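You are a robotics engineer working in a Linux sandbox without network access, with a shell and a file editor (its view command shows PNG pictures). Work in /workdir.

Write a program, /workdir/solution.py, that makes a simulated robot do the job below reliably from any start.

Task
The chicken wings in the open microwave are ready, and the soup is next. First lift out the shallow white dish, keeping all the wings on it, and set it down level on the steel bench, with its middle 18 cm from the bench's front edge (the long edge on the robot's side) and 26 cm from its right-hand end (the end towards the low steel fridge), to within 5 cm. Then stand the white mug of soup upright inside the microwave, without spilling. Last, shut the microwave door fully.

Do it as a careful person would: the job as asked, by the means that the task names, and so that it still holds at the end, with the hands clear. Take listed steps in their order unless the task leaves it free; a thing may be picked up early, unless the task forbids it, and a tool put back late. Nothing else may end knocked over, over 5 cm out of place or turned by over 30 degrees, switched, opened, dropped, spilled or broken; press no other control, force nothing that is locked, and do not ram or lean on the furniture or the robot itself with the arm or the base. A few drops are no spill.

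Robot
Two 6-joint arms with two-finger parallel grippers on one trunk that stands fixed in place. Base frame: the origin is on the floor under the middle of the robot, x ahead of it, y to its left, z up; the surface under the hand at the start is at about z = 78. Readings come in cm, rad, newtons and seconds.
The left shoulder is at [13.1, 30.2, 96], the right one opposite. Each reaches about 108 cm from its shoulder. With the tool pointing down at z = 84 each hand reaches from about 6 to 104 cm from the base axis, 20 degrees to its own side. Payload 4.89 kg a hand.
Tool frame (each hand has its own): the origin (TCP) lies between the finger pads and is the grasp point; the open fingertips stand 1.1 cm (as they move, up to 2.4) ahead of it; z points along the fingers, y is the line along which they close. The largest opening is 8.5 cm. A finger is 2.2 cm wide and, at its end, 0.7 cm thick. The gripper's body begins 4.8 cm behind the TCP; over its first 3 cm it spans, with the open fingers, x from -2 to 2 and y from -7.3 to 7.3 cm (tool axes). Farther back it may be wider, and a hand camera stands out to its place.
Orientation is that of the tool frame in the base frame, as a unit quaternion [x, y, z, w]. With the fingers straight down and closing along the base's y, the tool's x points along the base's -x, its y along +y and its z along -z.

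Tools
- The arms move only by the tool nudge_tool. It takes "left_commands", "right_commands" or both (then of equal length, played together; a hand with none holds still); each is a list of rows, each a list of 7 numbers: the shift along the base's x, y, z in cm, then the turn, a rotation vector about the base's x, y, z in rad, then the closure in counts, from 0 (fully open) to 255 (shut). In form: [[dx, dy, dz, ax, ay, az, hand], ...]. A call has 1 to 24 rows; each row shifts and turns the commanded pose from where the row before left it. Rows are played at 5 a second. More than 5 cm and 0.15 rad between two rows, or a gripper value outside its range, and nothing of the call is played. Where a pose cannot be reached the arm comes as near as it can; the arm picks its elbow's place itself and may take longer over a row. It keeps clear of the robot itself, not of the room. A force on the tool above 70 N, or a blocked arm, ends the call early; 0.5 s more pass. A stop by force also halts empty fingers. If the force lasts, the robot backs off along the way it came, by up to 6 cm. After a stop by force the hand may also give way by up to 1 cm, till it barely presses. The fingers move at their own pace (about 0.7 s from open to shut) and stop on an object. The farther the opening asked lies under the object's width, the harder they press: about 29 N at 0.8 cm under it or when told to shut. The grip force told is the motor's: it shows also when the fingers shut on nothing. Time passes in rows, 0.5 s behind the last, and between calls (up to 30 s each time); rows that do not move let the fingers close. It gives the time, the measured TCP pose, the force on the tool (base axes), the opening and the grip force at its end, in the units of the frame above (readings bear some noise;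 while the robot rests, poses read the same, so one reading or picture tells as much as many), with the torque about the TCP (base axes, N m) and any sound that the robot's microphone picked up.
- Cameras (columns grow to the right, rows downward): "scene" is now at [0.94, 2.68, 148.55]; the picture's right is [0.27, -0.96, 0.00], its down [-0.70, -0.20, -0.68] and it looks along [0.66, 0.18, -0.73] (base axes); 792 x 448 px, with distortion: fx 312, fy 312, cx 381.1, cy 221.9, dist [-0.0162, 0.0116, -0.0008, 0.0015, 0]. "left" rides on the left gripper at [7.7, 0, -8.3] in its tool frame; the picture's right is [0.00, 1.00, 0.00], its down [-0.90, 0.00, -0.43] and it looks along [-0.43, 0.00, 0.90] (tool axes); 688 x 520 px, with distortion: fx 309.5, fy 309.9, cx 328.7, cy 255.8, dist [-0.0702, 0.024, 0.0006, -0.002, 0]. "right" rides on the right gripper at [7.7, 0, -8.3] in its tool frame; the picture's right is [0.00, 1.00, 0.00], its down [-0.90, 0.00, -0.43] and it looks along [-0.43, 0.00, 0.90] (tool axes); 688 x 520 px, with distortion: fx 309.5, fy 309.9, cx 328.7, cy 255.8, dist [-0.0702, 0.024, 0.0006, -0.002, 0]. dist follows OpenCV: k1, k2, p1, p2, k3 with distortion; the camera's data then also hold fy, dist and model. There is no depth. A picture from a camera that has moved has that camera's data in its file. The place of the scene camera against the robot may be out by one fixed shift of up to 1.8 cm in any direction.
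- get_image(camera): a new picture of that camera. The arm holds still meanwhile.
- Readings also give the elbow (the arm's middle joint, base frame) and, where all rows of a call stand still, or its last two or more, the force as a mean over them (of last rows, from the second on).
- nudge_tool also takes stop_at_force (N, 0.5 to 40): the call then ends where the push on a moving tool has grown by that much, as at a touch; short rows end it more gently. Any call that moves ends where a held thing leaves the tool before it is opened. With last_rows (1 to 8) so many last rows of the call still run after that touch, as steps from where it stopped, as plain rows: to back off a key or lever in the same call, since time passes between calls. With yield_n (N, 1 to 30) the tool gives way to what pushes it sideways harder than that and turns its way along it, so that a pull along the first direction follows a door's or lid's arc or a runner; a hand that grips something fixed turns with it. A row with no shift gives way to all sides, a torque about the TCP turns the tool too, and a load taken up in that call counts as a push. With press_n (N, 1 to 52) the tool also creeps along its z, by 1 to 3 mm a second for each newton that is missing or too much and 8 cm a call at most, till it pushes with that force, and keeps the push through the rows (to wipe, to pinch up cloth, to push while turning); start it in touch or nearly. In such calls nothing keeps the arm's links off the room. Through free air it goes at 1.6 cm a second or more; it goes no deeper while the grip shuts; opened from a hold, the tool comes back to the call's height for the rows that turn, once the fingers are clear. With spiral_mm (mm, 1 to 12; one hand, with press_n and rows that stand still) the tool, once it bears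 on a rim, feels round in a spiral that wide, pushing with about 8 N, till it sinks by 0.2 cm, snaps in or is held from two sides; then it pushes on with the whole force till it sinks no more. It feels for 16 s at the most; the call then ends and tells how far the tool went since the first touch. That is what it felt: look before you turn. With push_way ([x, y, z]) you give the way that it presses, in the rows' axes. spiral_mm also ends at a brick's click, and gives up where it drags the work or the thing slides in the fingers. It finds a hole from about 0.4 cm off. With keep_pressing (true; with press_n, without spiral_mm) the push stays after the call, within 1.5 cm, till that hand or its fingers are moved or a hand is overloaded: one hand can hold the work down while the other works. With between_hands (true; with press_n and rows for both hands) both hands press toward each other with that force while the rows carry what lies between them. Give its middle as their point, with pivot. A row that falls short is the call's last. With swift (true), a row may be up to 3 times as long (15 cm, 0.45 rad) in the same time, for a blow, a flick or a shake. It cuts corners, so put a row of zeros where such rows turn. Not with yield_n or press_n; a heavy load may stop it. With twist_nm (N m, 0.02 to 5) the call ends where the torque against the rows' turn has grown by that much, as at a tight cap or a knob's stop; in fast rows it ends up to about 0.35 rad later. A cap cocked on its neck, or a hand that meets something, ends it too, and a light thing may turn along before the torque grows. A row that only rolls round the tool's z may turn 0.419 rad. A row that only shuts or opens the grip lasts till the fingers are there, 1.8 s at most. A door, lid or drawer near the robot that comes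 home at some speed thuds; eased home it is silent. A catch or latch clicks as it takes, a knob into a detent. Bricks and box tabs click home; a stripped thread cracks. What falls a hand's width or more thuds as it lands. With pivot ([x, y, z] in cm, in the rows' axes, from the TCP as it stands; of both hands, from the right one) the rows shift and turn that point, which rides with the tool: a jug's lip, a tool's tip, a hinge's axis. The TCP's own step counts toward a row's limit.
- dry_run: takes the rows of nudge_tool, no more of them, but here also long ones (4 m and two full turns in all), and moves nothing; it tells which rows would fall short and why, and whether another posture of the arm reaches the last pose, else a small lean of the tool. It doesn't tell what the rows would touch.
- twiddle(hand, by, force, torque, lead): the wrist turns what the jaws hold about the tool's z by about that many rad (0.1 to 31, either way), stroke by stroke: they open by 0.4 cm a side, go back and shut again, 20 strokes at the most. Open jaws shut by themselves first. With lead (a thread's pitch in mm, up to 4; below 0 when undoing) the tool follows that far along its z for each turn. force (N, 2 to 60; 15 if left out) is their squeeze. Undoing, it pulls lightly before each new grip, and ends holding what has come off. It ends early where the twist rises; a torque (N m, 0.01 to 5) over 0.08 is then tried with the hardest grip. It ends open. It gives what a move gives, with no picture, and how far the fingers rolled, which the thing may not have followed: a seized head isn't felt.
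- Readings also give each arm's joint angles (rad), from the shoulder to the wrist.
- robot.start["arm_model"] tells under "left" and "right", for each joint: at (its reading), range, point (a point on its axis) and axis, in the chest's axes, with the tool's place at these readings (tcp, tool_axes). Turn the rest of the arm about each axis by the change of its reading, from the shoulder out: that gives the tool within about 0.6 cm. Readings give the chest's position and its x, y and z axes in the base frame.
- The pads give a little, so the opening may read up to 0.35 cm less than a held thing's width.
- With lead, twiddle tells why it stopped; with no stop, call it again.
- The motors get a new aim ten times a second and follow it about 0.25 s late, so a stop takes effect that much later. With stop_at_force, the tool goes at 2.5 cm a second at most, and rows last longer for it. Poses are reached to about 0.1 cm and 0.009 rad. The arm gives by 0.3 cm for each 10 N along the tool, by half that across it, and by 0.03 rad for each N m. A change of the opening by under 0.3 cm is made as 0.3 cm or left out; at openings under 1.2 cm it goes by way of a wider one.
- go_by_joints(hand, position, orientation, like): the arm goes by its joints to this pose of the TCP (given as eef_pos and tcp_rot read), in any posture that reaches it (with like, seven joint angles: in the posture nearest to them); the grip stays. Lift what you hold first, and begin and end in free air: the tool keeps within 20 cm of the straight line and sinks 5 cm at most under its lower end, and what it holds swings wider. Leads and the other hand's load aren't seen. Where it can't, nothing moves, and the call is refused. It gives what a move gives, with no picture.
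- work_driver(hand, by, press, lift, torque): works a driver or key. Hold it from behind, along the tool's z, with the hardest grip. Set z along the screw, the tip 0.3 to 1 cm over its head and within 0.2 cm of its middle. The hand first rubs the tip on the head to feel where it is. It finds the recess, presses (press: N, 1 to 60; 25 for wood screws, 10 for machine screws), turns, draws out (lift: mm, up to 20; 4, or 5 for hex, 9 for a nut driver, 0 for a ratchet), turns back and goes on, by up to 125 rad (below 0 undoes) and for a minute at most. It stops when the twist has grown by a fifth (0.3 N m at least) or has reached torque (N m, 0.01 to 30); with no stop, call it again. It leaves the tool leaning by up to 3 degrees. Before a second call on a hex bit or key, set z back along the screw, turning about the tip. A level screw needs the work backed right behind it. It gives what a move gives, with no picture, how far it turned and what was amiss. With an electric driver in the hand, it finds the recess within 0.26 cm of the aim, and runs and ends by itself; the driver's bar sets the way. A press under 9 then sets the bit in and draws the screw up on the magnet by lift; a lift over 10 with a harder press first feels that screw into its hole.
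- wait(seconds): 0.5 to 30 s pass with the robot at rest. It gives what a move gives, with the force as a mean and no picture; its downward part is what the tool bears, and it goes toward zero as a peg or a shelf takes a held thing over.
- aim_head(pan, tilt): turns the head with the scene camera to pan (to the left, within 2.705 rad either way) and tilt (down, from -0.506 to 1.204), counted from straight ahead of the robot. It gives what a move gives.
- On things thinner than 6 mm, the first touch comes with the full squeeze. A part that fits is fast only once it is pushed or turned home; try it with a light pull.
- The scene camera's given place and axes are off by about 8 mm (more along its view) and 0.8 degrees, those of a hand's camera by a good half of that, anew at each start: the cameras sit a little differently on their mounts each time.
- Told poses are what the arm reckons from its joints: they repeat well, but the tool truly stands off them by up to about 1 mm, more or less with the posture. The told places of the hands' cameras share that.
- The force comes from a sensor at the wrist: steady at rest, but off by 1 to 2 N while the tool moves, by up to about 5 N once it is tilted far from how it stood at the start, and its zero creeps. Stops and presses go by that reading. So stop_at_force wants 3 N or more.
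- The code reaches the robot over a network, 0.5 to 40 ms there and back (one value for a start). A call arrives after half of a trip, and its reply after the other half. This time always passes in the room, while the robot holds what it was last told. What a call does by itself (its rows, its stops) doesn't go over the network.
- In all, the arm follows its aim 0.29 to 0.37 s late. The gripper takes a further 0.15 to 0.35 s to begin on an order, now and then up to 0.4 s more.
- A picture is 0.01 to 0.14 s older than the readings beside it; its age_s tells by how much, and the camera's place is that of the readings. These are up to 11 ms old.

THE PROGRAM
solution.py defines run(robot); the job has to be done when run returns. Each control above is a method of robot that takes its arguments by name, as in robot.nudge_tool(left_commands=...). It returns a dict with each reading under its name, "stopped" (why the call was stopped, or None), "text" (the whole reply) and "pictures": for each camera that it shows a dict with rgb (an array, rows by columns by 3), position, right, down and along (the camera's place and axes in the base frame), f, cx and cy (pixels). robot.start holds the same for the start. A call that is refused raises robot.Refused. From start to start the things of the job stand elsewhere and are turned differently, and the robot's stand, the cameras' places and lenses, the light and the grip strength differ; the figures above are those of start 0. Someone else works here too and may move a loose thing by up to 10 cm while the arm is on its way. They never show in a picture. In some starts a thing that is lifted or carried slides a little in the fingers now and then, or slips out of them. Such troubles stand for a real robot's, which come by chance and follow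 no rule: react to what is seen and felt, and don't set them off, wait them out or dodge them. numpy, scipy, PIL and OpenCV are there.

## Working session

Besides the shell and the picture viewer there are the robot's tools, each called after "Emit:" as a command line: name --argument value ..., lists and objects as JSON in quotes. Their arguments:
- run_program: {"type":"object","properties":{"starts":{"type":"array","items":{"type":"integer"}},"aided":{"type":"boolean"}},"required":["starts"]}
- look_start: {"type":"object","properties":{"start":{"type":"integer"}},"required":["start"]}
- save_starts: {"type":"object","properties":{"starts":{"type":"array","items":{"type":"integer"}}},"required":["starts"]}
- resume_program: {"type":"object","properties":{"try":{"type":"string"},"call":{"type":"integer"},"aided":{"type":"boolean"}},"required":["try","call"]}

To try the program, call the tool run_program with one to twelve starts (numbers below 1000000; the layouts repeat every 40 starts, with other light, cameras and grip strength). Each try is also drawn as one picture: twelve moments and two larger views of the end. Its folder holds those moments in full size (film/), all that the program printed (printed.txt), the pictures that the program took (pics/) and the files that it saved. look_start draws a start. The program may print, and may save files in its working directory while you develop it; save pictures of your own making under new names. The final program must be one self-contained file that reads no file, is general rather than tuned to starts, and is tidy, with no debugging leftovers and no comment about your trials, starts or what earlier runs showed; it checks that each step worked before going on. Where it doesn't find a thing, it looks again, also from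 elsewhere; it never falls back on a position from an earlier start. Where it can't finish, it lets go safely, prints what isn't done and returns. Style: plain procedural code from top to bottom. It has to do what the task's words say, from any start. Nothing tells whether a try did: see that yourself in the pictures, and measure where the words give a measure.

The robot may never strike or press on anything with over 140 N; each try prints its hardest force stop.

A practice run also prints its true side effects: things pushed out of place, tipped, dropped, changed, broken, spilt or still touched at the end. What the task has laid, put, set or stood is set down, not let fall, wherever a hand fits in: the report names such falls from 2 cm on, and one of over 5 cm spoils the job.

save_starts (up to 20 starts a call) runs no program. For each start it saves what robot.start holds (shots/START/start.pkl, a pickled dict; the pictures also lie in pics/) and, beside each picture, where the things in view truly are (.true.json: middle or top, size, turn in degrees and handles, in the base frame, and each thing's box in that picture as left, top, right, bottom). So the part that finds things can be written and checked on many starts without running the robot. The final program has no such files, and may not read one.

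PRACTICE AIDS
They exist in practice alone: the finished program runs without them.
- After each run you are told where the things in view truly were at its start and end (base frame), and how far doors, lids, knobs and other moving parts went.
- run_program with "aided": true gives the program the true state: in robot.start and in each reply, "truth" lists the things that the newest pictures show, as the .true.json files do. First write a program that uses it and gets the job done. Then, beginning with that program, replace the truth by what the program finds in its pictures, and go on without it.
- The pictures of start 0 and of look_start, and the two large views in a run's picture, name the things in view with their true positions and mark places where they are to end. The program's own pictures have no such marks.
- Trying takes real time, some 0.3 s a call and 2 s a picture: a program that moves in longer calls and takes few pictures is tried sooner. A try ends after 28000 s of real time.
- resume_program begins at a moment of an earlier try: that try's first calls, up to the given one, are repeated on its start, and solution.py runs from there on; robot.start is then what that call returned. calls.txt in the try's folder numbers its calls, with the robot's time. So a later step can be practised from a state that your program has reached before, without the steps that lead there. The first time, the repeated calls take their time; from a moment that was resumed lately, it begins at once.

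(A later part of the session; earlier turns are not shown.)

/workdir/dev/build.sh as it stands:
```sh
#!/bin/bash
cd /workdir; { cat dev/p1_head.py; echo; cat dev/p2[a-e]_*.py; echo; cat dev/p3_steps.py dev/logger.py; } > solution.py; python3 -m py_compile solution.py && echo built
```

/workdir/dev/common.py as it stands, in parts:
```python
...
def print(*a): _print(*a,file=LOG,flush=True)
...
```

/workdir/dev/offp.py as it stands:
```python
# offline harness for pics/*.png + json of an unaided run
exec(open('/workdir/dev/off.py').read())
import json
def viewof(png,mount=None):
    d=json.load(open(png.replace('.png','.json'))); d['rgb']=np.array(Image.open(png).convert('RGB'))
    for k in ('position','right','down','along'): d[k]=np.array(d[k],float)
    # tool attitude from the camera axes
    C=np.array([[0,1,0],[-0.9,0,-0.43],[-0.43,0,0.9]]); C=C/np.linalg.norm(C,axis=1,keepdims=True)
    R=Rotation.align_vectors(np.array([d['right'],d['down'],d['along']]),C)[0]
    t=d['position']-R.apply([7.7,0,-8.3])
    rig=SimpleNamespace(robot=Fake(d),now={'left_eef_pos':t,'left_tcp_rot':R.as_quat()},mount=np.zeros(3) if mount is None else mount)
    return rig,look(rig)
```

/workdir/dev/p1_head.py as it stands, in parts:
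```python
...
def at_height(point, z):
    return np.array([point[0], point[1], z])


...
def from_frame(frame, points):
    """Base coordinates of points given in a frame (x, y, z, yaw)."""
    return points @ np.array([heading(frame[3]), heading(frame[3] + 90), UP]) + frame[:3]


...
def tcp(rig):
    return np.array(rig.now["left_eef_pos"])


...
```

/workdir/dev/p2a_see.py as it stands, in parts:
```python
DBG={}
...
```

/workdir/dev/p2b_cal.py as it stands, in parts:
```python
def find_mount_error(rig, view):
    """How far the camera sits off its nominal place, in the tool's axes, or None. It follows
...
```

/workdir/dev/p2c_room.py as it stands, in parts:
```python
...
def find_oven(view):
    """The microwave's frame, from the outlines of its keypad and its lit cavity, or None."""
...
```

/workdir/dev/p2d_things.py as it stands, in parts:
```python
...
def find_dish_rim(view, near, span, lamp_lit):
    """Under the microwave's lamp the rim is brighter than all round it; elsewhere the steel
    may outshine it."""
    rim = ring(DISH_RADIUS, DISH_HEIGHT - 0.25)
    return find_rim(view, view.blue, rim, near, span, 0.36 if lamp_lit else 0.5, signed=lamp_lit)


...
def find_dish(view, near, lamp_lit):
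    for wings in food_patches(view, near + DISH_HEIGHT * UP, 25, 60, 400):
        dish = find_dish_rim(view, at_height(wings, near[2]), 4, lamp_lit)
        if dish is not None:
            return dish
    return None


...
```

View /tmp/m.png

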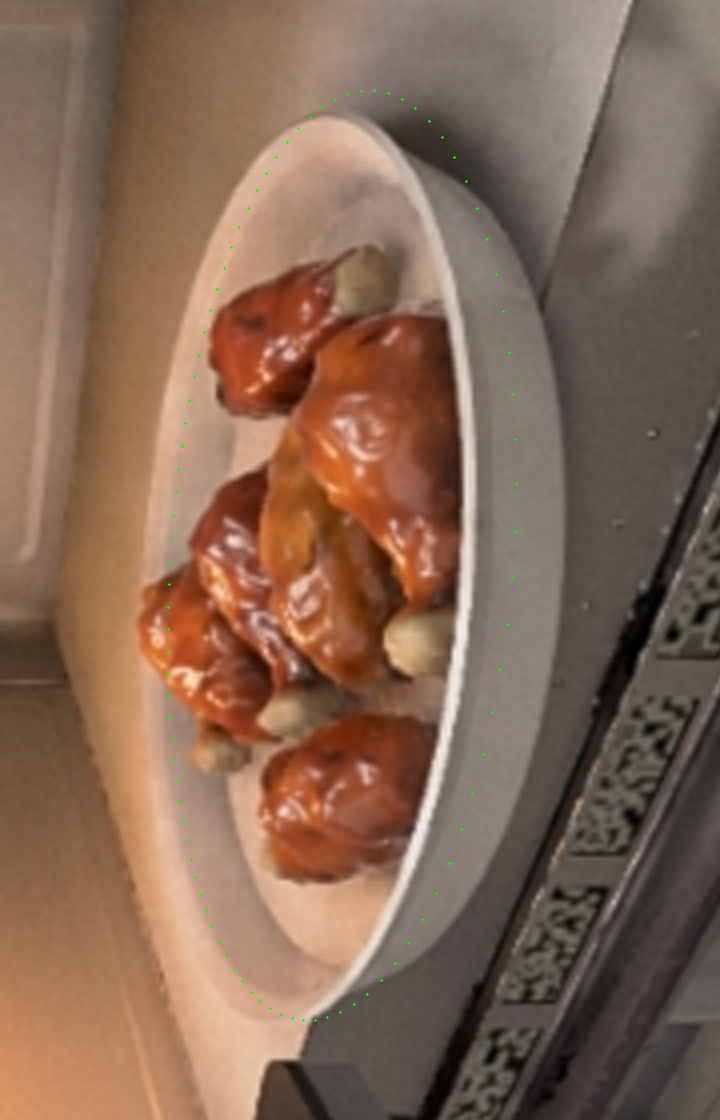

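```bash
cd /workdir; cat > /tmp/t.py <<'EOF'
exec(open('/workdir/dev/offp.py').read())
run='/workdir/runs/027_start200/pics/'
rig,v=viewof(run+'006_left.png'); m=find_mount_error(rig,v)
rig,v=viewof(run+'008_left.png',m); oven=find_oven(v)
for a,b in (('056','066'),('076','085')):
    rig,v=viewof(run+a+'_left.png',m); dish=find_dish(v,from_frame(oven,[10,0,0]),True); print(a,dish,DBG['share'])
    rig,v=viewof(run+b+'_left.png',m); print('tcp',tcp(rig))
    for z in (94.8,94.9,95.0,95.05,95.1,95.2,95.3,95.5):
        r=find_dish_rim(v,at_height(dish,z),0.8,False); print(b,z,r,round(DBG['share'],2),round(DBG['vote'],2),DBG['foot'])
EOF
python3 /tmp/t.py; ls runs/027_start204/pics | grep png | tr '\n' ' '
```

```text
056 [103.84  36.17  94.74] 0.9222222222222223
tcp [ 81.33  31.55 108.99]
066 94.8 None 0.38 0.7 [103.64  36.35  95.58]
066 94.9 [103.65  36.68  95.63] 0.74 0.69 [103.65  36.68  95.63]
066 95.0 None 0.46 0.71 [105.31  36.7   94.76]
066 95.05 None 0.44 0.73 [105.3   36.69  94.77]
066 95.1 None 0.47 0.73 [105.29  36.69  94.78]
066 95.2 [103.52  36.67  95.67] 0.73 0.83 [103.52  36.67  95.67]
066 95.3 [103.51  36.67  95.66] 0.76 0.9 [103.51  36.67  95.66]
066 95.5 [103.51  36.67  95.67] 0.77 0.89 [103.51  36.67  95.67]
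076 [103.85  36.16  94.76] 0.8777777777777778
tcp [ 81.3   31.61 108.96]
085 94.8 None 0.4 0.72 [103.84  36.44  95.43]
085 94.9 None 0.41 0.7 [103.78  36.4   95.48]
085 95.0 None 0.44 0.73 [105.3   36.63  94.83]
085 95.05 None 0.5 0.75 [105.27  36.62  94.83]
085 95.1 None 0.41 0.75 [105.21  36.53  94.93]
085 95.2 [103.62  36.68  95.65] 0.72 0.82 [103.62  36.68  95.65]
085 95.3 [103.58  36.67  95.66] 0.73 0.9 [103.58  36.67  95.66]
085 95.5 [103.58  36.68  95.66] 0.72 0.9 [103.58  36.68  95.66]
000_left.png 000_right.png 000_scene.png 004_left.png 006_left.png 008_left.png 011_left.png 014_left.png 016_left.png 027_left.png 030_left.png 040_left.png 061_left.png 070_left.png 095_left.png 098_left.png 100_left.png 102_left.png 106_left.png 108_left.png 110_left.png 113_left.png 128_left.png 138_left.png 140_left.png 142_left.png 155_left.png 165_left.png 167_left.png 169_left.png 181_left.png 195_left.png 197_left.png 
```

```bash
cd /workdir; cat dev/logger.py; cat dev/lg.sh; cat dev/stats.py | head -60; dev/build.sh
```

```text
import pickle, inspect
_LOG=open('log.txt','w'); _T={}
def log(*a): print(*a,file=_LOG,flush=True)
def _r(x): return None if x is None else np.round(np.array(x,float),2).tolist()
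_run=run
def _wings(l):
    T=l.get('truth') or []; d=[t for t in T if t['name']=='wing dish']; out=[]
    for t in T:
        if 'chick' in t['name'] and d:
            q=from_frame([0,0,0,-d[0]['yaw']-90],np.array(t['centre'])-d[0]['centre'])
            out.append(f"{t['size'][0]}:({q[0]:.1f} {q[1]:.1f} {q[2]:.1f})/{t['tilt']}")
    return ' '.join(out)
class _Spy:
    def __init__(s,r): s.r=r; s.start=r.start; s.Refused=r.Refused; s.n=0; s.p=0; s.last=r.start; _T.update({t['name']:t for t in r.start.get('truth') or []})
    def __getattr__(s,k):
        def f(**kw):
            l=getattr(s.r,k)(**kw); s.n+=1
            tr={t['name']:t for t in l.get('truth') or []}; _T.update(tr)
            st=inspect.stack(0)
            who=[x.function for x in st[1:6] if x.function not in('play','<genexpr>','glide','look')][:2]
            if k=='get_image':
                s.p+=1; name=st[2].frame.f_locals.get('what',who[0]).replace('the ','').replace(' ','_').replace("'",'')[:18]
                pickle.dump(dict(l['pictures'][kw['camera']],truth=dict(_T),tcp=s.last['left_eef_pos'],quat=s.last['left_tcp_rot'],width=s.last['left_gripper_width'],mount=st[1].frame.f_locals['rig'].mount),open(f'{s.p:02d}_{name}.pkl','wb'))
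                log(s.n,'PIC',s.p,name); return l
            s.last=l
            log(s.n,'/'.join(who),l['time'],'p',l['left_eef_pos'],'F',l['left_ft_force'],'w',l['left_gripper_width'],'gf',l['left_finger_force'],('STOP '+l['stopped'][:90]) if l['stopped'] else '',l.get('heard') or '',
                *[f"{n[-4:]}{tr[n]['centre']}{tr[n]['yaw']:.0f}/{tr[n]['tilt']}" for n in('wing dish','mug') if n in tr],*(['wt',_wings(l)] if tr else []))
            return l
        return f
def _watch(name):
    g=globals()[name]
    def f(*a,**k):
        DBG.clear(); r=g(*a,**k); t=None
        if _T and r is not None:
            if 'mug' in name and 'mug' in _T: m=_T['mug']; t=r-at_height(np.array(m['centre'])-1.9*heading(m['yaw']),m['centre'][2]-4.7)
            if 'dish' in name and 'wing dish' in _T: t=r-_T['wing dish']['centre']+1.4*UP
            if 'handle' in name: t=wrap(r-_T['mug']['yaw'])
            if 'gap' in name: t=r-_T['wing dish']['yaw']-90
        x=[]
        if 'hv' in DBG: v=DBG['hv']; x=[v.max(),v[abs(wrap(np.arange(360)-v.argmax()))>30].max()]
        if 'votes' in DBG: x=[DBG['votes'].max()]
        if 'best' in DBG: x=[DBG['best'][0]]
        log('   SEE',name,_r(r),*(['err',_r(t)] if t is not None else []),'q',_r([DBG[k] for k in('share','vote') if k in DBG]+x),*([_r(DBG['foot'])] if r is None and 'foot' in DBG else []))
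        return r
    globals()[name]=f
for _n in 'find_oven find_mount_error find_bench find_dish_rim find_mug_rim find_gap find_handle find_free_spot find_door_angle'.split(): _watch(_n)
def run(robot): _run(_Spy(robot))
#!/bin/bash
# lg.sh RUN [grep pattern]
sed -E 's/, /,/g; s/stopped in row [0-9]+( \(left hand\))?: //; s/the force on the tool changed by as much as was asked[^ ]*.{0,40} (dish|mug)/force \1/; s/the force on the tool changed.*/force/; s/  +/ /g; s/^([0-9]+) (move|feel|set_fingers)\/([a-z_]+)/\1 \2:\3/; s/move://' runs/$1/log.txt | grep -E "${2:-.}"
import sys,re,collections,numpy as np,os
S=collections.defaultdict(list)
for r in sys.argv[1:]:
    pic='';prev=''; ev=[]
    for l in open(r+'/log.txt'):
        if ' PIC ' in l: pic=l.split()[-1]; pic+='2' if pic==prev and 'look_at' in pic else ''; prev=pic; n=l.split()[-2]; continue
        m=re.match(r'\s+SEE find_(\w+) (None|\[.*?\]|\S+)(?: err (\[.*?\]|\S+))? q (\[.*?\])',l)
        if not m: continue
        name,val,err,q=m.groups(); q=eval(q)
        if val=='None': ev.append(f'{n}:{pic}/{name} None {l.split(" q ")[1].strip()}'); continue
        e=list(np.atleast_1d(eval(err))) if err else []
        if name=='oven': v=eval(val); e=[v[0]-98.7,(v[1]+8.95-43+2.5)%5-2.5,v[2]-95.3,v[3]]
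        if name=='bench': v=eval(val); e=[v[0]-24.5,(v[1]+64-43+2.5)%5-2.5,v[3]]
        if name=='door_angle': e=[float(val)-85]
        if name=='handle': q=q+[q[0]/max(q[1],.01)]
        S[(pic+('1' if n=='1' else ''),name,len(e))].append(e+q)
    if ev: print(os.path.basename(r),*ev,sep='\n    ')
np.set_printoptions(precision=2,suppress=True,linewidth=200)
for (p,n,k),a in S.items():
    a=np.array(a); print(f'{p[:14]:14s} {n:10s} {len(a):3d}',*(['mean',a[:,:k].mean(0),'max',abs(a[:,:k]).max(0)] if k else []),'qmin',a[:,k:].min(0))
built
```

Emit:
run_program --starts '[204]' --aided true

```text
start 204: the program ran to its end; ended at 253 s after 106 calls; force stops 0; side effects: none; picture: runs/028_start204/film.png
truly, at the start (base frame, cm): wing dish middle [111.3, 41.4, 96.7], turned -90.0 degrees; prep bench top [59.5, 53.0, 78.0], turned -90.0 degrees; mug middle [46.3, 48.1, 82.7], turned 82.0 degrees; microwave door middle [75.4, 62.3, 108.2], turned to 85.0 degrees (shut 0.0, open 105.0); dial middle [64.0, -5.0, 82.8], turned to 0.0 degrees (shut 0.0, open 355.0)
truly, at the end (base frame, cm): wing dish middle [43.6, 14.8, 79.4], turned -78.0 degrees; prep bench top [59.5, 53.0, 78.0], turned -90.0 degrees; mug middle [110.3, 42.0, 100.1], turned 16.0 degrees; microwave door middle [96.9, 42.3, 108.2], turned to 0.0 degrees (shut 0.0, open 105.0); defrost key middle [96.0, 17.8, 114.8], slid to -0.0 (shut 0.0, open 0.2); half power key middle [96.0, 17.8, 112.8], slid to -0.0 (shut 0.0, open 0.2); number one key middle [96.0, 15.5, 114.1], slid to -0.0 (shut 0.0, open 0.2); medium power key middle [96.0, 17.8, 110.7], slid to -0.0 (shut 0.0, open 0.2); number two key middle [96.0, 13.3, 114.1], slid to -0.0 (shut 0.0, open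 0.2); full power key middle [96.0, 17.8, 108.7], slid to -0.0 (shut 0.0, open 0.2); number three key middle [96.0, 15.5, 110.6], slid to -0.0 (shut 0.0, open 0.2); number four key middle [96.0, 13.3, 110.6], slid to -0.0 (shut 0.0, open 0.2); time key middle [96.0, 17.8, 105.9], slid to -0.0 (shut 0.0, open 0.2); number five key middle [96.0, 15.5, 107.1], slid to -0.0 (shut 0.0, open 0.2); number six key middle [96.0, 13.3, 107.1], slid to -0.0 (shut 0.0, open 0.2); stop key middle [96.0, 17.8, 103.1], slid to -0.0 (shut 0.0, open 0.2)
truly, parts that move: microwave door turns from 0 (shut) to 105 (open) degrees: 85 at the start, -0 to 85 on the way, 0 at the end; dial turns from 0 (shut) to 355 (open) degrees: 0 at the start, 0 to 0 on the way, 0 at the end; defrost key slides from 0 (shut) to 2 (open) mm: -0 at the start, -0 to -0 on the way, -0 at the end; half power key slides from 0 (shut) to 2 (open) mm: -0 at the start, -0 to -0 on the way, -0 at the end; medium power key slides from 0 (shut) to 2 (open) mm: -0 at the start, -0 to -0 on the way, -0 at the end; full power key slides from 0 (shut) to 2 (open) mm: -0 at the start, -0 to -0 on the way, -0 at the end; time key slides from 0 (shut) to 2 (open) mm: -0 at the start, -0 to -0 on the way, -0 at the end; stop key slides from 0 (shut) to 2 (open) mm: -0 at the start, -0 to -0 on the way, -0 at the end
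Done: the dish is on the bench, the mug is in the microwave, the door is shut.
```

```bash
cd /workdir; dev/lg.sh 028_start204 | cut -c1-210 | sed -n '25,130p'
```

```text
18 drag_dish_out 34.4 p [92.75,34.2,102.61] F [-1.3,1.3,-1.6] w 1.68 gf 0.0 dish[103.8,41.6,96.7]-69/0 mug[46.3,48.1,82.7]82/0 wt 7.9:(-6.5 -2.7 0.8)/0 7.5:(-3.3 -1.6 0.6)/0 7.6:(-4.1 5.0 0.7)/0 7.6:(0.0 0.1 0.
19 look_for/look_for_mug 37.6 p [64.69,29.57,110.6] F [-0.3,0.5,-0.8] w 8.53 gf 0.1 dish[103.8,41.6,96.7]-69/0 mug[46.3,48.1,82.7]82/0 wt 7.9:(-6.5 -2.7 0.8)/0 7.6:(-4.1 5.0 0.7)/0
20 look_for/look_for_mug 40.8 p [36.71,24.92,118.51] F [0.6,0.0,0.0] w 8.53 gf 0.0 dish[103.8,41.6,96.7]-69/0 mug[46.3,48.1,82.7]82/0 wt 
21 PIC 7 mug
 SEE find_mug_rim [45.97,46.05,78.06] err [-0.06,-0.16,0.06] q [1.0,1.0]
22 look_for/look_at_dish_in_oven 46.1 p [86.67,37.95,110.49] F [-1.9,1.0,-2.2] w 8.53 gf 0.1 dish[103.8,41.6,96.7]-69/0 mug[46.3,48.1,82.7]82/0 wt 7.9:(-6.5 -2.7 0.8)/0 7.6:(-4.1 5.0 0.7)/0 7.5:(-3.3 -1.6 0.6)/
23 PIC 8 dish_in_microwave
 SEE find_dish_rim [103.83,41.49,95.31] err [0.03,-0.11,0.01] q [0.9,0.84]
 SEE find_gap 10.88 err -10.12 q []
24 flip_wrist 50.8 p [66.02,19.12,108.84] F [-1.2,-4.0,-1.9] w 8.53 gf 0.0 dish[103.8,41.6,96.7]-69/0 mug[46.3,48.1,82.7]82/0 wt 
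25 flip_wrist 55.4 p [45.44,0.34,107.34] F [0.0,-7.3,0.6] w 8.53 gf 0.1 dish[103.8,41.6,96.7]-69/0 mug[46.3,48.1,82.7]82/0 wt 
26 flip_wrist/take_dish_out 57.2 p [45.34,0.29,127.73] F [-0.7,-13.0,0.2] w 8.53 gf 0.0 dish[103.8,41.6,96.7]-69/0 mug[46.3,48.1,82.7]82/0 wt 
27 take_dish_out 61.6 p [57.05,15.13,119.05] F [-2.6,-9.2,-2.2] w 8.53 gf 0.0 dish[103.8,41.6,96.7]-69/0 mug[46.3,48.1,82.7]82/0 wt 
28 take_dish_out 66.0 p [68.64,29.96,110.5] F [-2.7,-2.6,-2.9] w 8.53 gf 0.1 dish[103.8,41.6,96.7]-69/0 mug[46.3,48.1,82.7]82/0 wt 
29 take_dish_out 67.8 p [81.34,36.75,109.3] F [-3.0,-3.1,-3.6] w 8.53 gf 0.1 dish[103.8,41.6,96.7]-69/0 mug[46.3,48.1,82.7]82/0 wt 7.9:(-6.5 -2.7 0.8)/0 7.6:(-4.1 5.0 0.7)/0 7.5:(-3.3 -1.6 0.6)/0 7.6:(0.0 0.1 0
30 PIC 9 take_dish_out
 SEE find_dish_rim [103.59,41.76,95.87] err [-0.21,0.16,0.57] q [0.8,0.74]
31 clamp_dish 69.6 p [88.89,38.32,96.89] F [-3.7,-3.0,-3.7] w 4.43 gf 0.1 dish[103.8,41.6,96.7]-69/0 mug[46.3,48.1,82.7]82/0 wt 7.9:(-6.5 -2.7 0.8)/0 7.6:(-4.1 5.0 0.7)/0 7.5:(-3.3 -1.6 0.6)/0 7.6:(0.0 0.1 0.9)
32 feel:clamp_dish 73.2 p [94.69,39.55,96.89] F [-3.6,-2.3,-2.9] w 4.43 gf 0.1 dish[103.8,41.6,96.7]-69/0 mug[46.3,48.1,82.7]82/0 wt 7.9:(-6.5 -2.7 0.8)/0 7.6:(-4.1 5.0 0.7)/0 7.5:(-3.3 -1.6 0.6)/0 7.6:(0.0 0.1
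33 clamp_dish 74.2 p [94.78,39.61,96.74] F [-3.6,-3.6,-3.1] w 4.43 gf 0.1 dish[103.8,41.6,96.7]-69/0 mug[46.3,48.1,82.7]82/0 wt 7.9:(-6.5 -2.7 0.8)/0 7.6:(-4.1 5.0 0.7)/0 7.5:(-3.3 -1.6 0.6)/0 7.6:(0.0 0.1 0.9)
34 set_fingers:clamp_dish 76.0 p [94.72,39.55,96.65] F [-2.6,-3.4,-1.9] w 2.69 gf 18.3 dish[103.8,41.6,96.7]-69/1 mug[46.3,48.1,82.7]82/0 wt 7.9:(-6.5 -2.7 0.8)/1 7.6:(-4.1 5.0 0.7)/1 7.5:(-3.3 -1.6 0.7)/1 7.6:
35 clamp_dish/take_dish_out 79.1 p [94.71,39.57,99.84] F [-2.7,-2.9,-10.4] w 2.65 gf 18.0 dish[103.8,41.6,100.0]-69/1 mug[46.3,48.1,82.7]82/0 wt 7.9:(-6.5 -2.7 0.7)/1 7.6:(-4.1 5.0 0.6)/1 7.5:(-3.3 -1.6 0.6)/1 
36 carry_dish/take_dish_out 84.3 p [33.68,15.2,99.78] F [-2.9,-3.5,-9.4] w 2.56 gf 15.7 dish[42.8,15.2,99.3]-81/4 mug[46.3,48.1,82.7]82/0 wt 7.9:(-6.6 -2.7 1.2)/3 7.6:(-4.2 5.0 1.1)/4 7.5:(-3.5 -1.6 0.8)/4 7.6:
37 lay_dish_down 87.9 p [33.67,15.17,84.97] F [-3.0,-3.4,-9.5] w 2.56 gf 15.5 dish[42.6,15.2,83.0]-82/13 mug[46.3,48.1,82.7]82/0 wt 7.9:(-6.4 -2.8 2.2)/13 7.6:(-4.0 4.9 1.8)/13 7.5:(-3.3 -1.8 1.4)/13 7.6:(0.1 0
38 feel:lay_dish_down 89.9 p [33.68,15.2,83.33] F [-2.0,-3.0,-9.4] w 2.56 gf 15.9 dish[42.6,15.2,81.4]-82/13 mug[46.3,48.1,82.7]82/0 wt 7.9:(-6.4 -2.8 2.2)/13 7.6:(-4.0 4.9 1.8)/13 7.5:(-3.3 -1.7 1.4)/13 7.6:(0
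39 lay_dish_down/carry_dish 92.9 p [35.16,15.17,83.41] F [-4.1,-2.5,-5.7] w 7.03 gf 1.1 dish[42.8,15.2,80.4]-81/7 mug[46.3,48.1,82.7]82/0 wt 7.9:(-6.6 -2.7 1.6)/7 7.6:(-4.1 5.0 1.4)/7 7.5:(-3.5 -1.6 1.1)/7 7.6:
40 lay_dish_down/carry_dish 94.3 p [36.49,15.14,83.45] F [-4.0,-1.8,-5.6] w 8.53 gf 0.4 dish[43.0,15.2,80.3]-81/6 mug[46.3,48.1,82.7]82/0 wt 7.9:(-6.5 -2.7 1.6)/6 7.5:(-3.4 -1.6 1.1)/6 7.6:(-4.0 5.0 1.3)/6 7.6:
41 lay_dish_down/carry_dish 96.5 p [36.76,15.76,82.47] F [-2.7,-0.1,-4.5] w 8.53 gf 0.1 dish[43.2,15.0,80.3]-80/6 mug[46.3,48.1,82.7]82/0 wt 7.6:(-4.0 5.0 1.2)/6 7.5:(-3.3 -1.5 0.9)/6 7.9:(-6.5 -2.7 1.4)/6 7.6:
42 lay_dish_down/carry_dish 101.8 p [33.05,17.05,81.97] F [-0.6,2.6,-0.5] w 8.53 gf 0.0 dish[43.6,14.8,79.4]-78/0 mug[46.3,48.1,82.7]82/0 wt 7.6:(-3.9 5.0 0.7)/0 7.9:(-6.5 -2.7 0.8)/0 7.5:(-3.4 -1.6 0.6)/0 7.6:
43 lay_dish_down 103.4 p [30.55,17.11,81.96] F [0.2,1.1,-1.3] w 8.53 gf 0.1 dish[43.6,14.8,79.4]-78/0 mug[46.3,48.1,82.7]82/0 wt 7.6:(-3.9 5.0 0.7)/0 7.9:(-6.5 -2.7 0.8)/0 7.5:(-3.4 -1.6 0.6)/0 7.6:(-0.1 0.2 0.
44 lay_dish_down 106.4 p [30.56,17.05,99.9] F [-2.5,-1.4,-3.1] w 8.53 gf 0.0 dish[43.6,14.8,79.4]-78/0 mug[46.3,48.1,82.7]82/0 wt 7.6:(-3.9 5.0 0.7)/0 7.9:(-6.5 -2.7 0.8)/0 7.5:(-3.4 -1.6 0.6)/0 7.6:(-0.1 0.2 0
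45 flip_wrist 111.0 p [37.96,8.78,113.81] F [-2.9,-7.0,-1.7] w 8.53 gf 0.1 dish[43.6,14.8,79.4]-78/0 mug[46.3,48.1,82.7]82/0 wt 7.9:(-6.5 -2.7 0.8)/0 7.5:(-3.4 -1.6 0.6)/0 7.6:(-0.1 0.2 0.9)/0 7.7:(1.0 -6.3 0.7
46 flip_wrist 115.6 p [45.35,0.27,127.77] F [-1.5,-11.6,0.4] w 8.53 gf 0.0 dish[43.6,14.8,79.4]-78/0 mug[46.3,48.1,82.7]82/0 wt 
47 flip_wrist/carry_dish 117.3 p [45.35,0.31,107.26] F [-0.6,-7.8,0.8] w 8.53 gf 0.1 dish[43.6,14.8,79.4]-78/0 mug[46.3,48.1,82.7]82/0 wt 7.7:(1.0 -6.3 0.7)/0 7.9:(-6.5 -2.7 0.8)/0 7.5:(-3.4 -1.6 0.6)/0 7.6:(-0
48 look_for/settle_dish 122.5 p [44.49,14.95,107.92] F [0.4,-0.5,0.2] w 8.53 gf 0.0 dish[43.6,14.8,79.4]-78/0 mug[46.3,48.1,82.7]82/0 wt 7.6:(-0.1 0.2 0.9)/0 7.4:(3.4 1.2 0.8)/0 7.5:(-3.4 -1.6 0.6)/0 7.7:(1.0 -
49 PIC 10 dish_on_bench
 SEE find_dish_rim [43.79,14.62,77.87] err [0.19,-0.18,-0.13] q [0.96,0.93]
50 look_for/stage_mug 125.0 p [60.65,31.99,111.5] F [0.0,0.4,-0.2] w 8.53 gf 0.1 dish[43.6,14.8,79.4]-78/0 mug[46.3,48.1,82.7]82/0 wt 7.3:(6.9 2.6 0.7)/0 7.4:(3.4 1.2 0.8)/0 7.6:(-0.1 0.2 0.9)/0
51 PIC 11 a_free_spot_before
 SEE find_free_spot [71.98,33.94,78.0] q []
52 look_for/look_for_mug 127.7 p [36.67,24.98,118.51] F [0.6,-0.1,0.0] w 8.53 gf 0.1 dish[43.6,14.8,79.4]-78/0 mug[46.3,48.1,82.7]82/0 wt 7.6:(-3.9 5.0 0.7)/0 7.6:(-0.1 0.2 0.9)/0 7.4:(3.4 1.2 0.8)/0 7.5:(-3.4 
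53 PIC 12 mug
 SEE find_mug_rim [45.95,46.04,78.02] err [-0.09,-0.18,0.02] q [1.0,1.0]
54 look_at_mug_from_above 131.0 p [48.54,40.68,103.96] F [0.0,0.3,0.4] w 8.53 gf 0.0 dish[43.6,14.8,79.4]-78/0 mug[46.3,48.1,82.7]82/0 wt 7.3:(6.9 2.6 0.7)/0 7.4:(3.4 1.2 0.8)/0 7.6:(-3.9 5.0 0.7)/0 7.6:(-0.1 0
55 PIC 13 look_at_mug_from_a
 SEE find_mug_rim [45.99,46.21,78.3] err [-0.05,-0.01,0.3] q [0.99,1.0]
 SEE find_handle 84.0 err 2.0 q [0.33,0.16]
56 look_at_mug_from_above 134.5 p [47.26,43.36,99.21] F [0.4,-0.1,0.4] w 8.53 gf 0.1 dish[43.6,14.8,79.4]-78/0 mug[46.3,48.1,82.7]82/0 wt 7.3:(6.9 2.6 0.7)/0 7.6:(-3.9 5.0 0.7)/0 7.4:(3.4 1.2 0.8)/0 7.6:(-0.1 0
57 look_at_mug_from_above 137.9 p [45.96,46.2,94.32] F [0.9,0.2,1.9] w 8.53 gf 0.2 dish[43.6,14.8,79.4]-78/0 mug[46.3,48.1,82.7]82/0 wt 7.3:(6.9 2.6 0.7)/0 7.6:(-3.9 5.0 0.7)/0 7.4:(3.4 1.2 0.8)/0 7.6:(-0.1 0.2
58 PIC 14 look_at_mug_from_a
 SEE find_mug_rim None q [0.62,0.95] [45.86,46.05,78.77]
59 look_for/look_for_mug 141.8 p [36.6,25.02,118.51] F [0.4,1.5,0.0] w 8.53 gf 0.0 dish[43.6,14.8,79.4]-78/0 mug[46.3,48.1,82.7]82/0 wt 7.6:(-3.9 5.0 0.7)/0 7.6:(-0.1 0.2 0.9)/0 7.4:(3.4 1.2 0.8)/0 7.5:(-3.4 -1
60 PIC 15 mug
 SEE find_mug_rim [45.97,46.07,78.02] err [-0.06,-0.14,0.02] q [1.0,1.0]
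61 look_at_mug_from_above 144.7 p [50.95,42.65,103.99] F [-0.7,0.1,0.2] w 8.53 gf 0.0 dish[43.6,14.8,79.4]-78/0 mug[46.3,48.1,82.7]82/0 wt 7.3:(6.9 2.6 0.7)/0 7.4:(3.4 1.2 0.8)/0 7.6:(-3.9 5.0 0.7)/0 7.6:(-0.1 
62 PIC 16 look_at_mug_from_a
 SEE find_mug_rim [46.04,46.23,78.3] err [0.01,0.01,0.3] q [1.0,1.0]
 SEE find_handle 82.0 err 0.0 q [0.48,0.17]
63 look_at_mug_from_above 149.8 p [46.06,46.27,94.27] F [0.3,0.3,1.2] w 8.53 gf 0.1 dish[43.6,14.8,79.4]-78/0 mug[46.3,48.1,82.7]82/0 wt 7.3:(6.9 2.6 0.7)/0 7.6:(-3.9 5.0 0.7)/0 7.4:(3.4 1.2 0.8)/0 7.6:(-0.1 0.
64 PIC 17 look_at_mug_from_a
 SEE find_mug_rim None q [0.64,0.98] [45.86,46.06,78.78]
 SEE find_mug_rim None q [0.0,0.21] [37.16,53.82,77.51]
65 look_for/look_for_mug 153.8 p [36.63,24.98,118.46] F [0.5,0.2,0.3] w 8.53 gf 0.1 dish[43.6,14.8,79.4]-78/0 mug[46.3,48.1,82.7]82/0 wt 7.6:(-3.9 5.0 0.7)/0 7.6:(-0.1 0.2 0.9)/0 7.4:(3.4 1.2 0.8)/0 7.5:(-3.4 -
66 PIC 18 mug
 SEE find_mug_rim [45.97,46.03,78.05] err [-0.07,-0.18,0.05] q [1.0,1.0]
67 look_at_mug_from_above 157.7 p [46.55,40.03,103.96] F [0.2,-0.2,1.0] w 8.53 gf 0.0 dish[43.6,14.8,79.4]-78/0 mug[46.3,48.1,82.7]82/0 wt 7.3:(6.9 2.6 0.7)/0 7.6:(-3.9 5.0 0.7)/0 7.4:(3.4 1.2 0.8)/0 7.6:(-0.1 
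68 PIC 19 look_at_mug_from_a
 SEE find_mug_rim [45.98,46.23,78.29] err [-0.06,0.01,0.29] q [0.99,0.99]
 SEE find_handle 83.0 err 1.0 q [0.64,0.16]
69 look_at_mug_from_above 161.6 p [46.25,43.07,99.16] F [0.2,0.2,0.9] w 8.53 gf 0.1 dish[43.6,14.8,79.4]-78/0 mug[46.3,48.1,82.7]82/0 wt 7.3:(6.9 2.6 0.7)/0 7.6:(-3.9 5.0 0.7)/0 7.4:(3.4 1.2 0.8)/0 7.6:(-0.1 0.
70 look_at_mug_from_above 165.3 p [45.99,46.23,94.26] F [-0.1,0.0,0.1] w 8.53 gf 0.1 dish[43.6,14.8,79.4]-78/0 mug[46.3,48.1,82.7]82/0 wt 7.3:(6.9 2.6 0.7)/0 7.6:(-3.9 5.0 0.7)/0 7.4:(3.4 1.2 0.8)/0 7.6:(-0.1 0
71 PIC 20 look_at_mug_from_a
 SEE find_mug_rim [46.05,46.29,78.17] err [0.01,0.07,0.17] q [0.99,0.96]
72 grasp_mug 166.4 p [46.08,46.26,91.16] F [0.5,-0.4,1.0] w 8.53 gf 0.0 dish[43.6,14.8,79.4]-78/0 mug[46.3,48.1,82.7]82/0 wt 7.3:(6.9 2.6 0.7)/0 7.6:(-3.9 5.0 0.7)/0 7.4:(3.4 1.2 0.8)/0 7.6:(-0.1 0.2 0.9)/0 7.5
73 feel:grasp_mug 169.7 p [46.02,46.24,84.69] F [0.3,-0.2,1.4] w 8.53 gf 0.1 dish[43.6,14.8,79.4]-78/0 mug[46.3,48.1,82.7]82/0 wt 7.3:(6.9 2.6 0.7)/0 7.6:(-3.9 5.0 0.7)/0 7.4:(3.4 1.2 0.8)/0 7.6:(-0.1 0.2 0.9)/
74 set_fingers:grasp_mug 171.4 p [46.02,46.25,84.7] F [-0.4,1.2,1.8] w 7.73 gf 31.8 dish[43.6,14.8,79.4]-78/0 mug[46.2,48.1,82.7]82/0 wt 7.3:(6.9 2.6 0.7)/0 7.6:(-3.9 5.0 0.7)/0 7.4:(3.4 1.2 0.8)/0 7.6:(-0.1 0.
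75 carry_mug/grasp_mug 173.1 p [46.08,46.28,86.83] F [1.2,-0.2,-5.2] w 7.73 gf 31.6 dish[43.6,14.8,79.4]-78/0 mug[46.3,48.1,84.9]82/0 wt 7.3:(6.9 2.6 0.7)/0 7.6:(-3.9 5.0 0.7)/0 7.4:(3.4 1.2 0.8)/0 7.6:(-0.1 0.
76 carry_mug/stage_mug 176.3 p [46.12,34.02,86.84] F [-0.7,0.7,-4.6] w 7.73 gf 31.5 dish[43.6,14.8,79.4]-78/0 mug[47.8,34.5,84.9]16/0 wt 7.3:(6.9 2.6 0.7)/0 7.4:(3.4 1.2 0.8)/0 7.6:(-3.9 5.0 0.7)/0 7.6:(-0.1 0.
77 carry_mug/stage_mug 178.1 p [54.63,33.98,86.83] F [-0.3,0.3,-4.9] w 7.73 gf 31.8 dish[43.6,14.8,79.4]-78/0 mug[56.4,34.5,84.9]16/0 wt 7.3:(6.9 2.6 0.7)/0 7.4:(3.4 1.2 0.8)/0 7.6:(-0.1 0.2 0.9)/0 7.6:(-3.9 5.
78 carry_mug/stage_mug 179.9 p [63.39,33.95,86.88] F [-0.7,0.4,-3.8] w 7.73 gf 32.4 dish[43.6,14.8,79.4]-78/0 mug[65.1,34.4,84.9]16/0 wt 7.3:(6.9 2.6 0.7)/0 7.4:(3.4 1.2 0.8)/0 7.6:(-0.1 0.2 0.9)/0 7.6:(-3.9 5.
79 carry_mug/stage_mug 181.7 p [71.96,33.94,86.81] F [0.7,0.1,-4.2] w 7.73 gf 31.8 dish[43.6,14.8,79.4]-78/0 mug[73.7,34.4,84.9]16/0 wt 7.3:(6.9 2.6 0.7)/0 7.4:(3.4 1.2 0.8)/0 7.6:(-0.1 0.2 0.9)/0
80 feel:stand_mug 184.2 p [72.02,33.98,84.72] F [0.7,0.3,-1.9] w 7.73 gf 31.5 STOP force mug[73.8,34.5,82.8]16/0 wt 7.3:(6.9 2.6 0.7)/0 7.4:(3.4 1.2 0.8)/0 7.6:(-0.1 0.2 0.9)/0
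81 set_fingers:stand_mug 186.0 p [72.02,33.98,84.72] F [0.1,0.2,0.8] w 8.53 gf 0.1 dish[43.6,14.8,79.4]-78/0 mug[73.7,34.5,82.7]16/0 wt 7.3:(6.9 2.6 0.7)/0 7.4:(3.4 1.2 0.8)/0 7.6:(-0.1 0.2 0.9)/0
82 stage_mug 188.6 p [71.96,33.96,98.02] F [0.2,-0.3,-0.9] w 8.53 gf 0.1 dish[43.6,14.8,79.4]-78/0 mug[73.7,34.5,82.7]16/0 wt 7.3:(6.9 2.6 0.7)/0
83 put_mug_in 190.4 p [71.9,33.96,97.0] F [-1.1,0.9,-0.5] w 8.53 gf 0.1 dish[43.6,14.8,79.4]-78/0 mug[73.7,34.5,82.7]16/0 wt 7.3:(6.9 2.6 0.7)/0
84 PIC 21 put_mug_in
 SEE find_mug_rim [71.98,33.97,78.17] err [0.11,-0.01,0.17] q [1.0,0.99]
85 grasp_mug 192.3 p [71.77,33.93,91.49] F [-2.0,-0.1,-2.6] w 8.53 gf 0.0 dish[43.6,14.8,79.4]-78/0 mug[73.7,34.5,82.7]16/0 wt 7.3:(6.9 2.6 0.7)/0 7.4:(3.4 1.2 0.8)/0
86 feel:grasp_mug 195.7 p [71.62,33.89,84.89] F [-2.7,-0.4,-1.2] w 8.53 gf 0.2 dish[43.6,14.8,79.4]-78/0 mug[73.7,34.5,82.7]16/0 wt 7.3:(6.9 2.6 0.7)/0 7.4:(3.4 1.2 0.8)/0 7.6:(-0.1 0.2 0.9)/0
87 set_fingers:grasp_mug 197.7 p [71.61,33.88,84.84] F [-2.7,-0.9,-1.5] w 7.73 gf 31.8 dish[43.6,14.8,79.4]-78/0 mug[73.7,34.5,82.7]16/0 wt 7.3:(6.9 2.6 0.7)/0 7.4:(3.4 1.2 0.8)/0 7.6:(-0.1 0.2 0.9)/0
88 carry_mug/grasp_mug 199.3 p [71.74,33.93,87.22] F [-1.4,0.0,-7.3] w 7.73 gf 31.7 dish[43.6,14.8,79.4]-78/0 mug[73.8,34.6,85.1]16/1 wt 7.3:(6.9 2.6 0.7)/0 7.4:(3.4 1.2 0.8)/0
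89 put_mug_in 202.5 p [80.71,35.62,106.92] F [-1.8,0.6,-8.1] w 7.73 gf 31.3 dish[43.6,14.8,79.4]-78/0 mug[82.8,36.2,104.8]16/1 wt 
90 put_mug_in 206.5 p [108.28,41.32,104.78] F [-2.3,-0.2,-8.0] w 7.73 gf 31.6 dish[43.6,14.8,79.4]-78/0 mug[110.4,42.0,102.6]16/0 wt 
91 feel:stand_mug 209.5 p [108.2,41.34,102.23] F [-2.0,0.2,-5.3] w 7.73 gf 31.6 STOP force mug[110.4,42.0,100.1]16/0 wt 
92 set_fingers:stand_mug 211.3 p [108.2,41.34,102.22] F [-2.0,-0.7,-3.3] w 8.53 gf 0.0 dish[43.6,14.8,79.4]-78/0 mug[110.3,42.0,100.1]16/0 wt 
93 put_mug_in 214.3 p [99.57,38.73,102.22] F [-1.6,0.2,-2.7] w 8.53 gf 0.0 dish[43.6,14.8,79.4]-78/0 mug[110.3,42.0,100.1]16/0 wt 
94 put_mug_in 216.5 p [84.66,35.84,113.42] F [-2.2,0.4,-2.5] w 8.53 gf 0.0 dish[43.6,14.8,79.4]-78/0 mug[110.3,42.0,100.1]16/0 wt 
95 look_for/put_mug_in 221.7 p [86.77,37.93,110.47] F [-1.1,0.6,-1.1] w 8.53 gf 0.1 dish[43.6,14.8,79.4]-78/0 mug[110.3,42.0,100.1]16/0 wt 
96 PIC 22 mug_upright_in_mic
 SEE find_mug_rim [108.6,41.49,95.18] err [0.13,0.01,-0.22] q [0.93,0.95]
97 look_for/shut_door 227.2 p [52.66,37.93,115.53] F [-2.0,1.5,-2.3] w 8.53 gf 0.1 dish[43.6,14.8,79.4]-78/0 mug[110.3,42.0,100.1]16/0 wt 7.3:(6.9 2.6 0.7)/0 7.4:(3.4 1.2 0.8)/0 7.6:(-3.9 5.0 0.7)/0 7.6:(-0.1 0
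98 PIC 23 door
 SEE find_door_angle 85.0 q [0.78]
99 shut_door 229.4 p [50.61,36.01,135.49] F [-1.3,-0.5,-1.5] w 0.0 gf 25.4 dish[43.6,14.8,79.4]-78/0 mug[110.3,42.0,100.1]16/0 wt 
100 shut_door 232.8 p [60.5,69.64,136.84] F [-1.0,-4.5,-0.8] w 0.0 gf 25.9 dish[43.6,14.8,79.4]-78/0 mug[110.3,42.0,100.1]16/0 wt 
101 shut_door 234.6 p [60.5,69.67,122.91] F [-1.0,-2.4,-1.2] w 0.0 gf 25.7 dish[43.6,14.8,79.4]-78/0 mug[110.3,42.0,100.1]16/0 wt 
```

View /workdir/runs/027_start204/film.png

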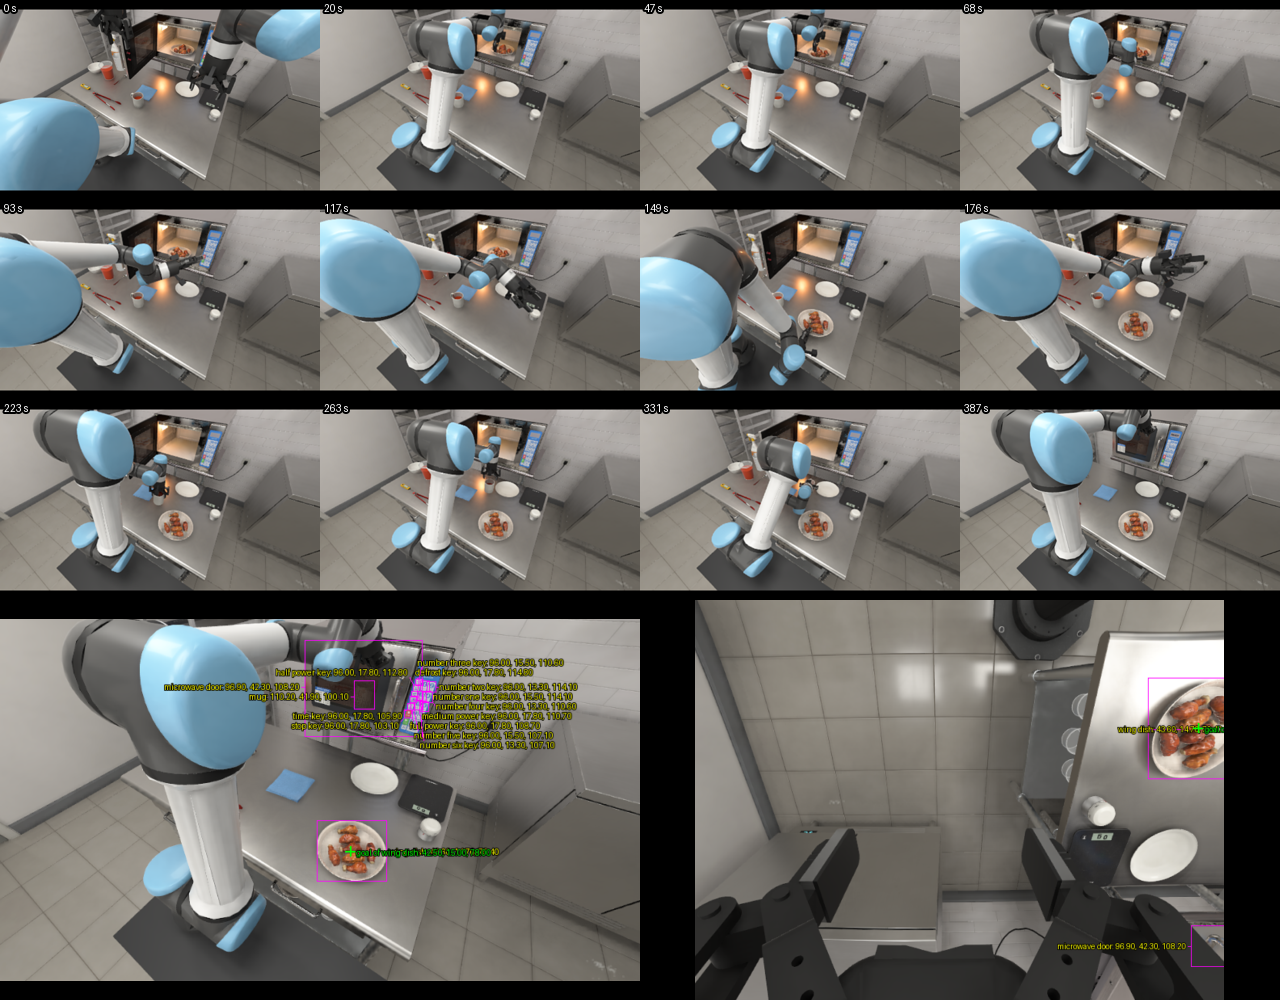

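```bash
cd /workdir; cat > solution.py <<'EOF'
def run(robot):
    s=robot.start
    print({k:s[k] for k in ('time','left_eef_pos','left_ft_force','left_torque','left_gripper_width','left_finger_force') if k in s}, s.get('heard'))
    for t in s.get('truth') or []:
        if t['name'] in ('wing dish','mug'): print(t['name'],t['centre'],t['yaw'],t['tilt'])
EOF
sed -n '30,40p;99,107p;123,131p' runs/027_start204/calls.txt | tr '\n' ';'
```

```text
30 68.4 s get_image;31 70.2 s nudge_tool;32 73.8 s nudge_tool;33 74.8 s nudge_tool;34 76.6 s nudge_tool;35 79.0 s nudge_tool;36 81.2 s nudge_tool;37 83.0 s nudge_tool;38 85.6 s nudge_tool;39 88.2 s nudge_tool;40 92.6 s nudge_tool;99 235.4 s get_image;100 237.6 s nudge_tool;101 240.8 s nudge_tool;102 242.6 s nudge_tool;103 244.2 s nudge_tool;104 245.3 s nudge_tool;105 247.1 s nudge_tool;106 249.3 s nudge_tool;107 253.1 s nudge_tool;123 280.2 s get_image;124 282.1 s nudge_tool;125 285.3 s nudge_tool;126 287.1 s nudge_tool;127 289.4 s nudge_tool;128 290.5 s nudge_tool;129 292.3 s nudge_tool;130 294.7 s nudge_tool;131 298.7 s nudge_tool;
```

Emit:
resume_program --try "027_start204" --call 35 --aided true

```text
start 204: the program ran to its end; ended at 79 s after 0 calls; force stops 0; side effects: wing dish is still touched; wing is still touched; picture: runs/029_start204/film.png
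truly, at the start (base frame, cm): wing dish middle [111.3, 41.4, 96.7], turned -90.0 degrees; prep bench top [59.5, 53.0, 78.0], turned -90.0 degrees; mug middle [46.3, 48.1, 82.7], turned 82.0 degrees; microwave door middle [75.4, 62.3, 108.2], turned to 85.0 degrees (shut 0.0, open 105.0); dial middle [64.0, -5.0, 82.8], turned to 0.0 degrees (shut 0.0, open 355.0)
truly, at the end (base frame, cm): wing dish middle [103.9, 41.5, 99.2], turned -68.0 degrees; prep bench top [59.5, 53.0, 78.0], turned -90.0 degrees; mug middle [46.3, 48.1, 82.7], turned 82.0 degrees; microwave door middle [75.4, 62.3, 108.2], turned to 85.0 degrees (shut 0.0, open 105.0); chicken drumette middle [99.1, 36.6, 100.3], turned 128.0 degrees; chicken wing flat middle [101.5, 38.8, 100.0], turned -44.0 degrees; chicken drumette middle [103.9, 41.7, 100.1], turned 137.0 degrees; air filter flap middle [98.6, 37.1, 89.6], turned to 0.0 degrees (shut 0.0, open 60.0); chicken wing flat middle [106.7, 43.9, 99.8], turned -48.0 degrees; chicken wing flat middle [107.2, 36.1, 99.7], turned -144.0 degrees; chicken drumette middle [109.2, 46.6, 99.6], turned 135.0 degrees; start key middle [96.0, 17.8, 99.8], slid to -0.0 (shut 0.0, open 0.2); double portion key middle [96.0, 17.8, 97.2], slid to -0.0 (shut 0.0, open 0.2); stop key middle [96.0, 17.8, 103.1], slid to -0.0 (shut 0.0, open 0.2); time key middle [96.0, 17.8, 105.9], slid to -0.0 (shut 0.0, open 0.2); full power key middle [96.0, 17.8, 108.7], slid to -0.0 (shut 0.0, open 0.2)
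truly, parts that move: microwave door turns from 0 (shut) to 105 (open) degrees: 85 at the start, 85 to 85 on the way, 85 at the end; dial turns from 0 (shut) to 355 (open) degrees: 0 at the start, 0 to 0 on the way, 0 at the end; defrost key slides from 0 (shut) to 2 (open) mm: -0 at the start, -0 to -0 on the way, -0 at the end; half power key slides from 0 (shut) to 2 (open) mm: -0 at the start, -0 to -0 on the way, -0 at the end; medium power key slides from 0 (shut) to 2 (open) mm: -0 at the start, -0 to -0 on the way, -0 at the end; full power key slides from 0 (shut) to 2 (open) mm: -0 at the start, -0 to -0 on the way, -0 at the end; time key slides from 0 (shut) to 2 (open) mm: -0 at the start, -0 to -0 on the way, -0 at the end; stop key slides from 0 (shut) to 2 (open) mm: -0 at the start, -0 to -0 on the way, -0 at the end
{'time': 79.0, 'left_eef_pos': [94.81, 39.38, 99.61], 'left_ft_force': [-3.0, -2.8, -9.8], 'left_torque': [0.03, 0.11, 0.33], 'left_gripper_width': 3.0, 'left_finger_force': 21.8} None
wing dish [103.9, 41.5, 99.2] -68.0 2
mug [46.3, 48.1, 82.7] 82.0 0
```

Emit:
resume_program --try "027_start204" --call 103 --aided true

```text
start 204: the program ran to its end; ended at 246 s after 0 calls; force stops 0; side effects: mug is still touched; picture: runs/030_start204/film.png
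truly, at the start (base frame, cm): wing dish middle [111.3, 41.4, 96.7], turned -90.0 degrees; prep bench top [59.5, 53.0, 78.0], turned -90.0 degrees; mug middle [46.3, 48.1, 82.7], turned 82.0 degrees; microwave door middle [75.4, 62.3, 108.2], turned to 85.0 degrees (shut 0.0, open 105.0); dial middle [64.0, -5.0, 82.8], turned to 0.0 degrees (shut 0.0, open 355.0)
truly, at the end (base frame, cm): wing dish middle [43.5, 14.7, 79.4], turned -78.0 degrees; mug middle [73.8, 34.5, 84.9], turned 17.0 degrees; microwave top [118.9, 43.8, 95.3], turned -90.0 degrees; microwave door middle [75.4, 62.3, 108.2], turned to 85.0 degrees (shut 0.0, open 105.0); side plate middle [80.5, 21.0, 79.0], turned -90.0 degrees; microfibre cloth middle [59.5, 49.5, 78.3], its own corners [[51.4, 56.6, 78.1], [51.4, 56.0, 78.3], [51.8, 56.1, 78.4], [52.1, 56.4, 78.6]], 27% lying open; air filter flap middle [98.6, 37.1, 89.6], turned to 0.0 degrees (shut 0.0, open 60.0); chicken drumette middle [49.7, 18.8, 80.1], turned 126.0 degrees; double portion key middle [96.0, 17.8, 97.2], slid to -0.0 (shut 0.0, open 0.2); chicken wing flat middle [46.7, 16.6, 80.2], turned -57.0 degrees; start key middle [96.0, 17.8, 99.8], slid to -0.0 (shut 0.0, open 0.2); ten more seconds key middle [96.0, 14.4, 97.2], slid to -0.0 (shut 0.0, open 0.2); number nine key middle [96.0, 15.5, 100.0], slid to -0.0 (shut 0.0, open 0.2); stop key middle [96.0, 17.8, 103.1], slid to -0.0 (shut 0.0, open 0.2); number zero key middle [96.0, 13.3, 100.0], slid to -0.0 (shut 0.0, open 0.2); filter lock knob middle [98.1, 12.0, 89.6], turned to -0.0 degrees (shut 0.0, open 90.0)
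truly, parts that move: microwave door turns from 0 (shut) to 105 (open) degrees: 85 at the start, 85 to 85 on the way, 85 at the end; dial turns from 0 (shut) to 355 (open) degrees: 0 at the start, 0 to 0 on the way, 0 at the end; air filter flap turns from 0 (shut) to 60 (open) degrees: 0 at the start, 0 to 0 on the way, 0 at the end; start key slides from 0 (shut) to 2 (open) mm: -0 at the start, -0 to -0 on the way, -0 at the end; double portion key slides from 0 (shut) to 2 (open) mm: -0 at the start, -0 to -0 on the way, -0 at the end; stop key slides from 0 (shut) to 2 (open) mm: -0 at the start, -0 to -0 on the way, -0 at the end; time key slides from 0 (shut) to 2 (open) mm: -0 at the start, -0 to -0 on the way, -0 at the end; full power key slides from 0 (shut) to 2 (open) mm: -0 at the start, -0 to -0 on the way, -0 at the end
{'time': 246.5, 'left_eef_pos': [71.69, 33.89, 87.17], 'left_ft_force': [-2.4, 0.1, -7.4], 'left_torque': [0.07, -0.39, -0.03], 'left_gripper_width': 7.73, 'left_finger_force': 32.3} None
wing dish [43.5, 14.7, 79.4] -78.0 0
mug [73.8, 34.5, 84.9] 17.0 0
```

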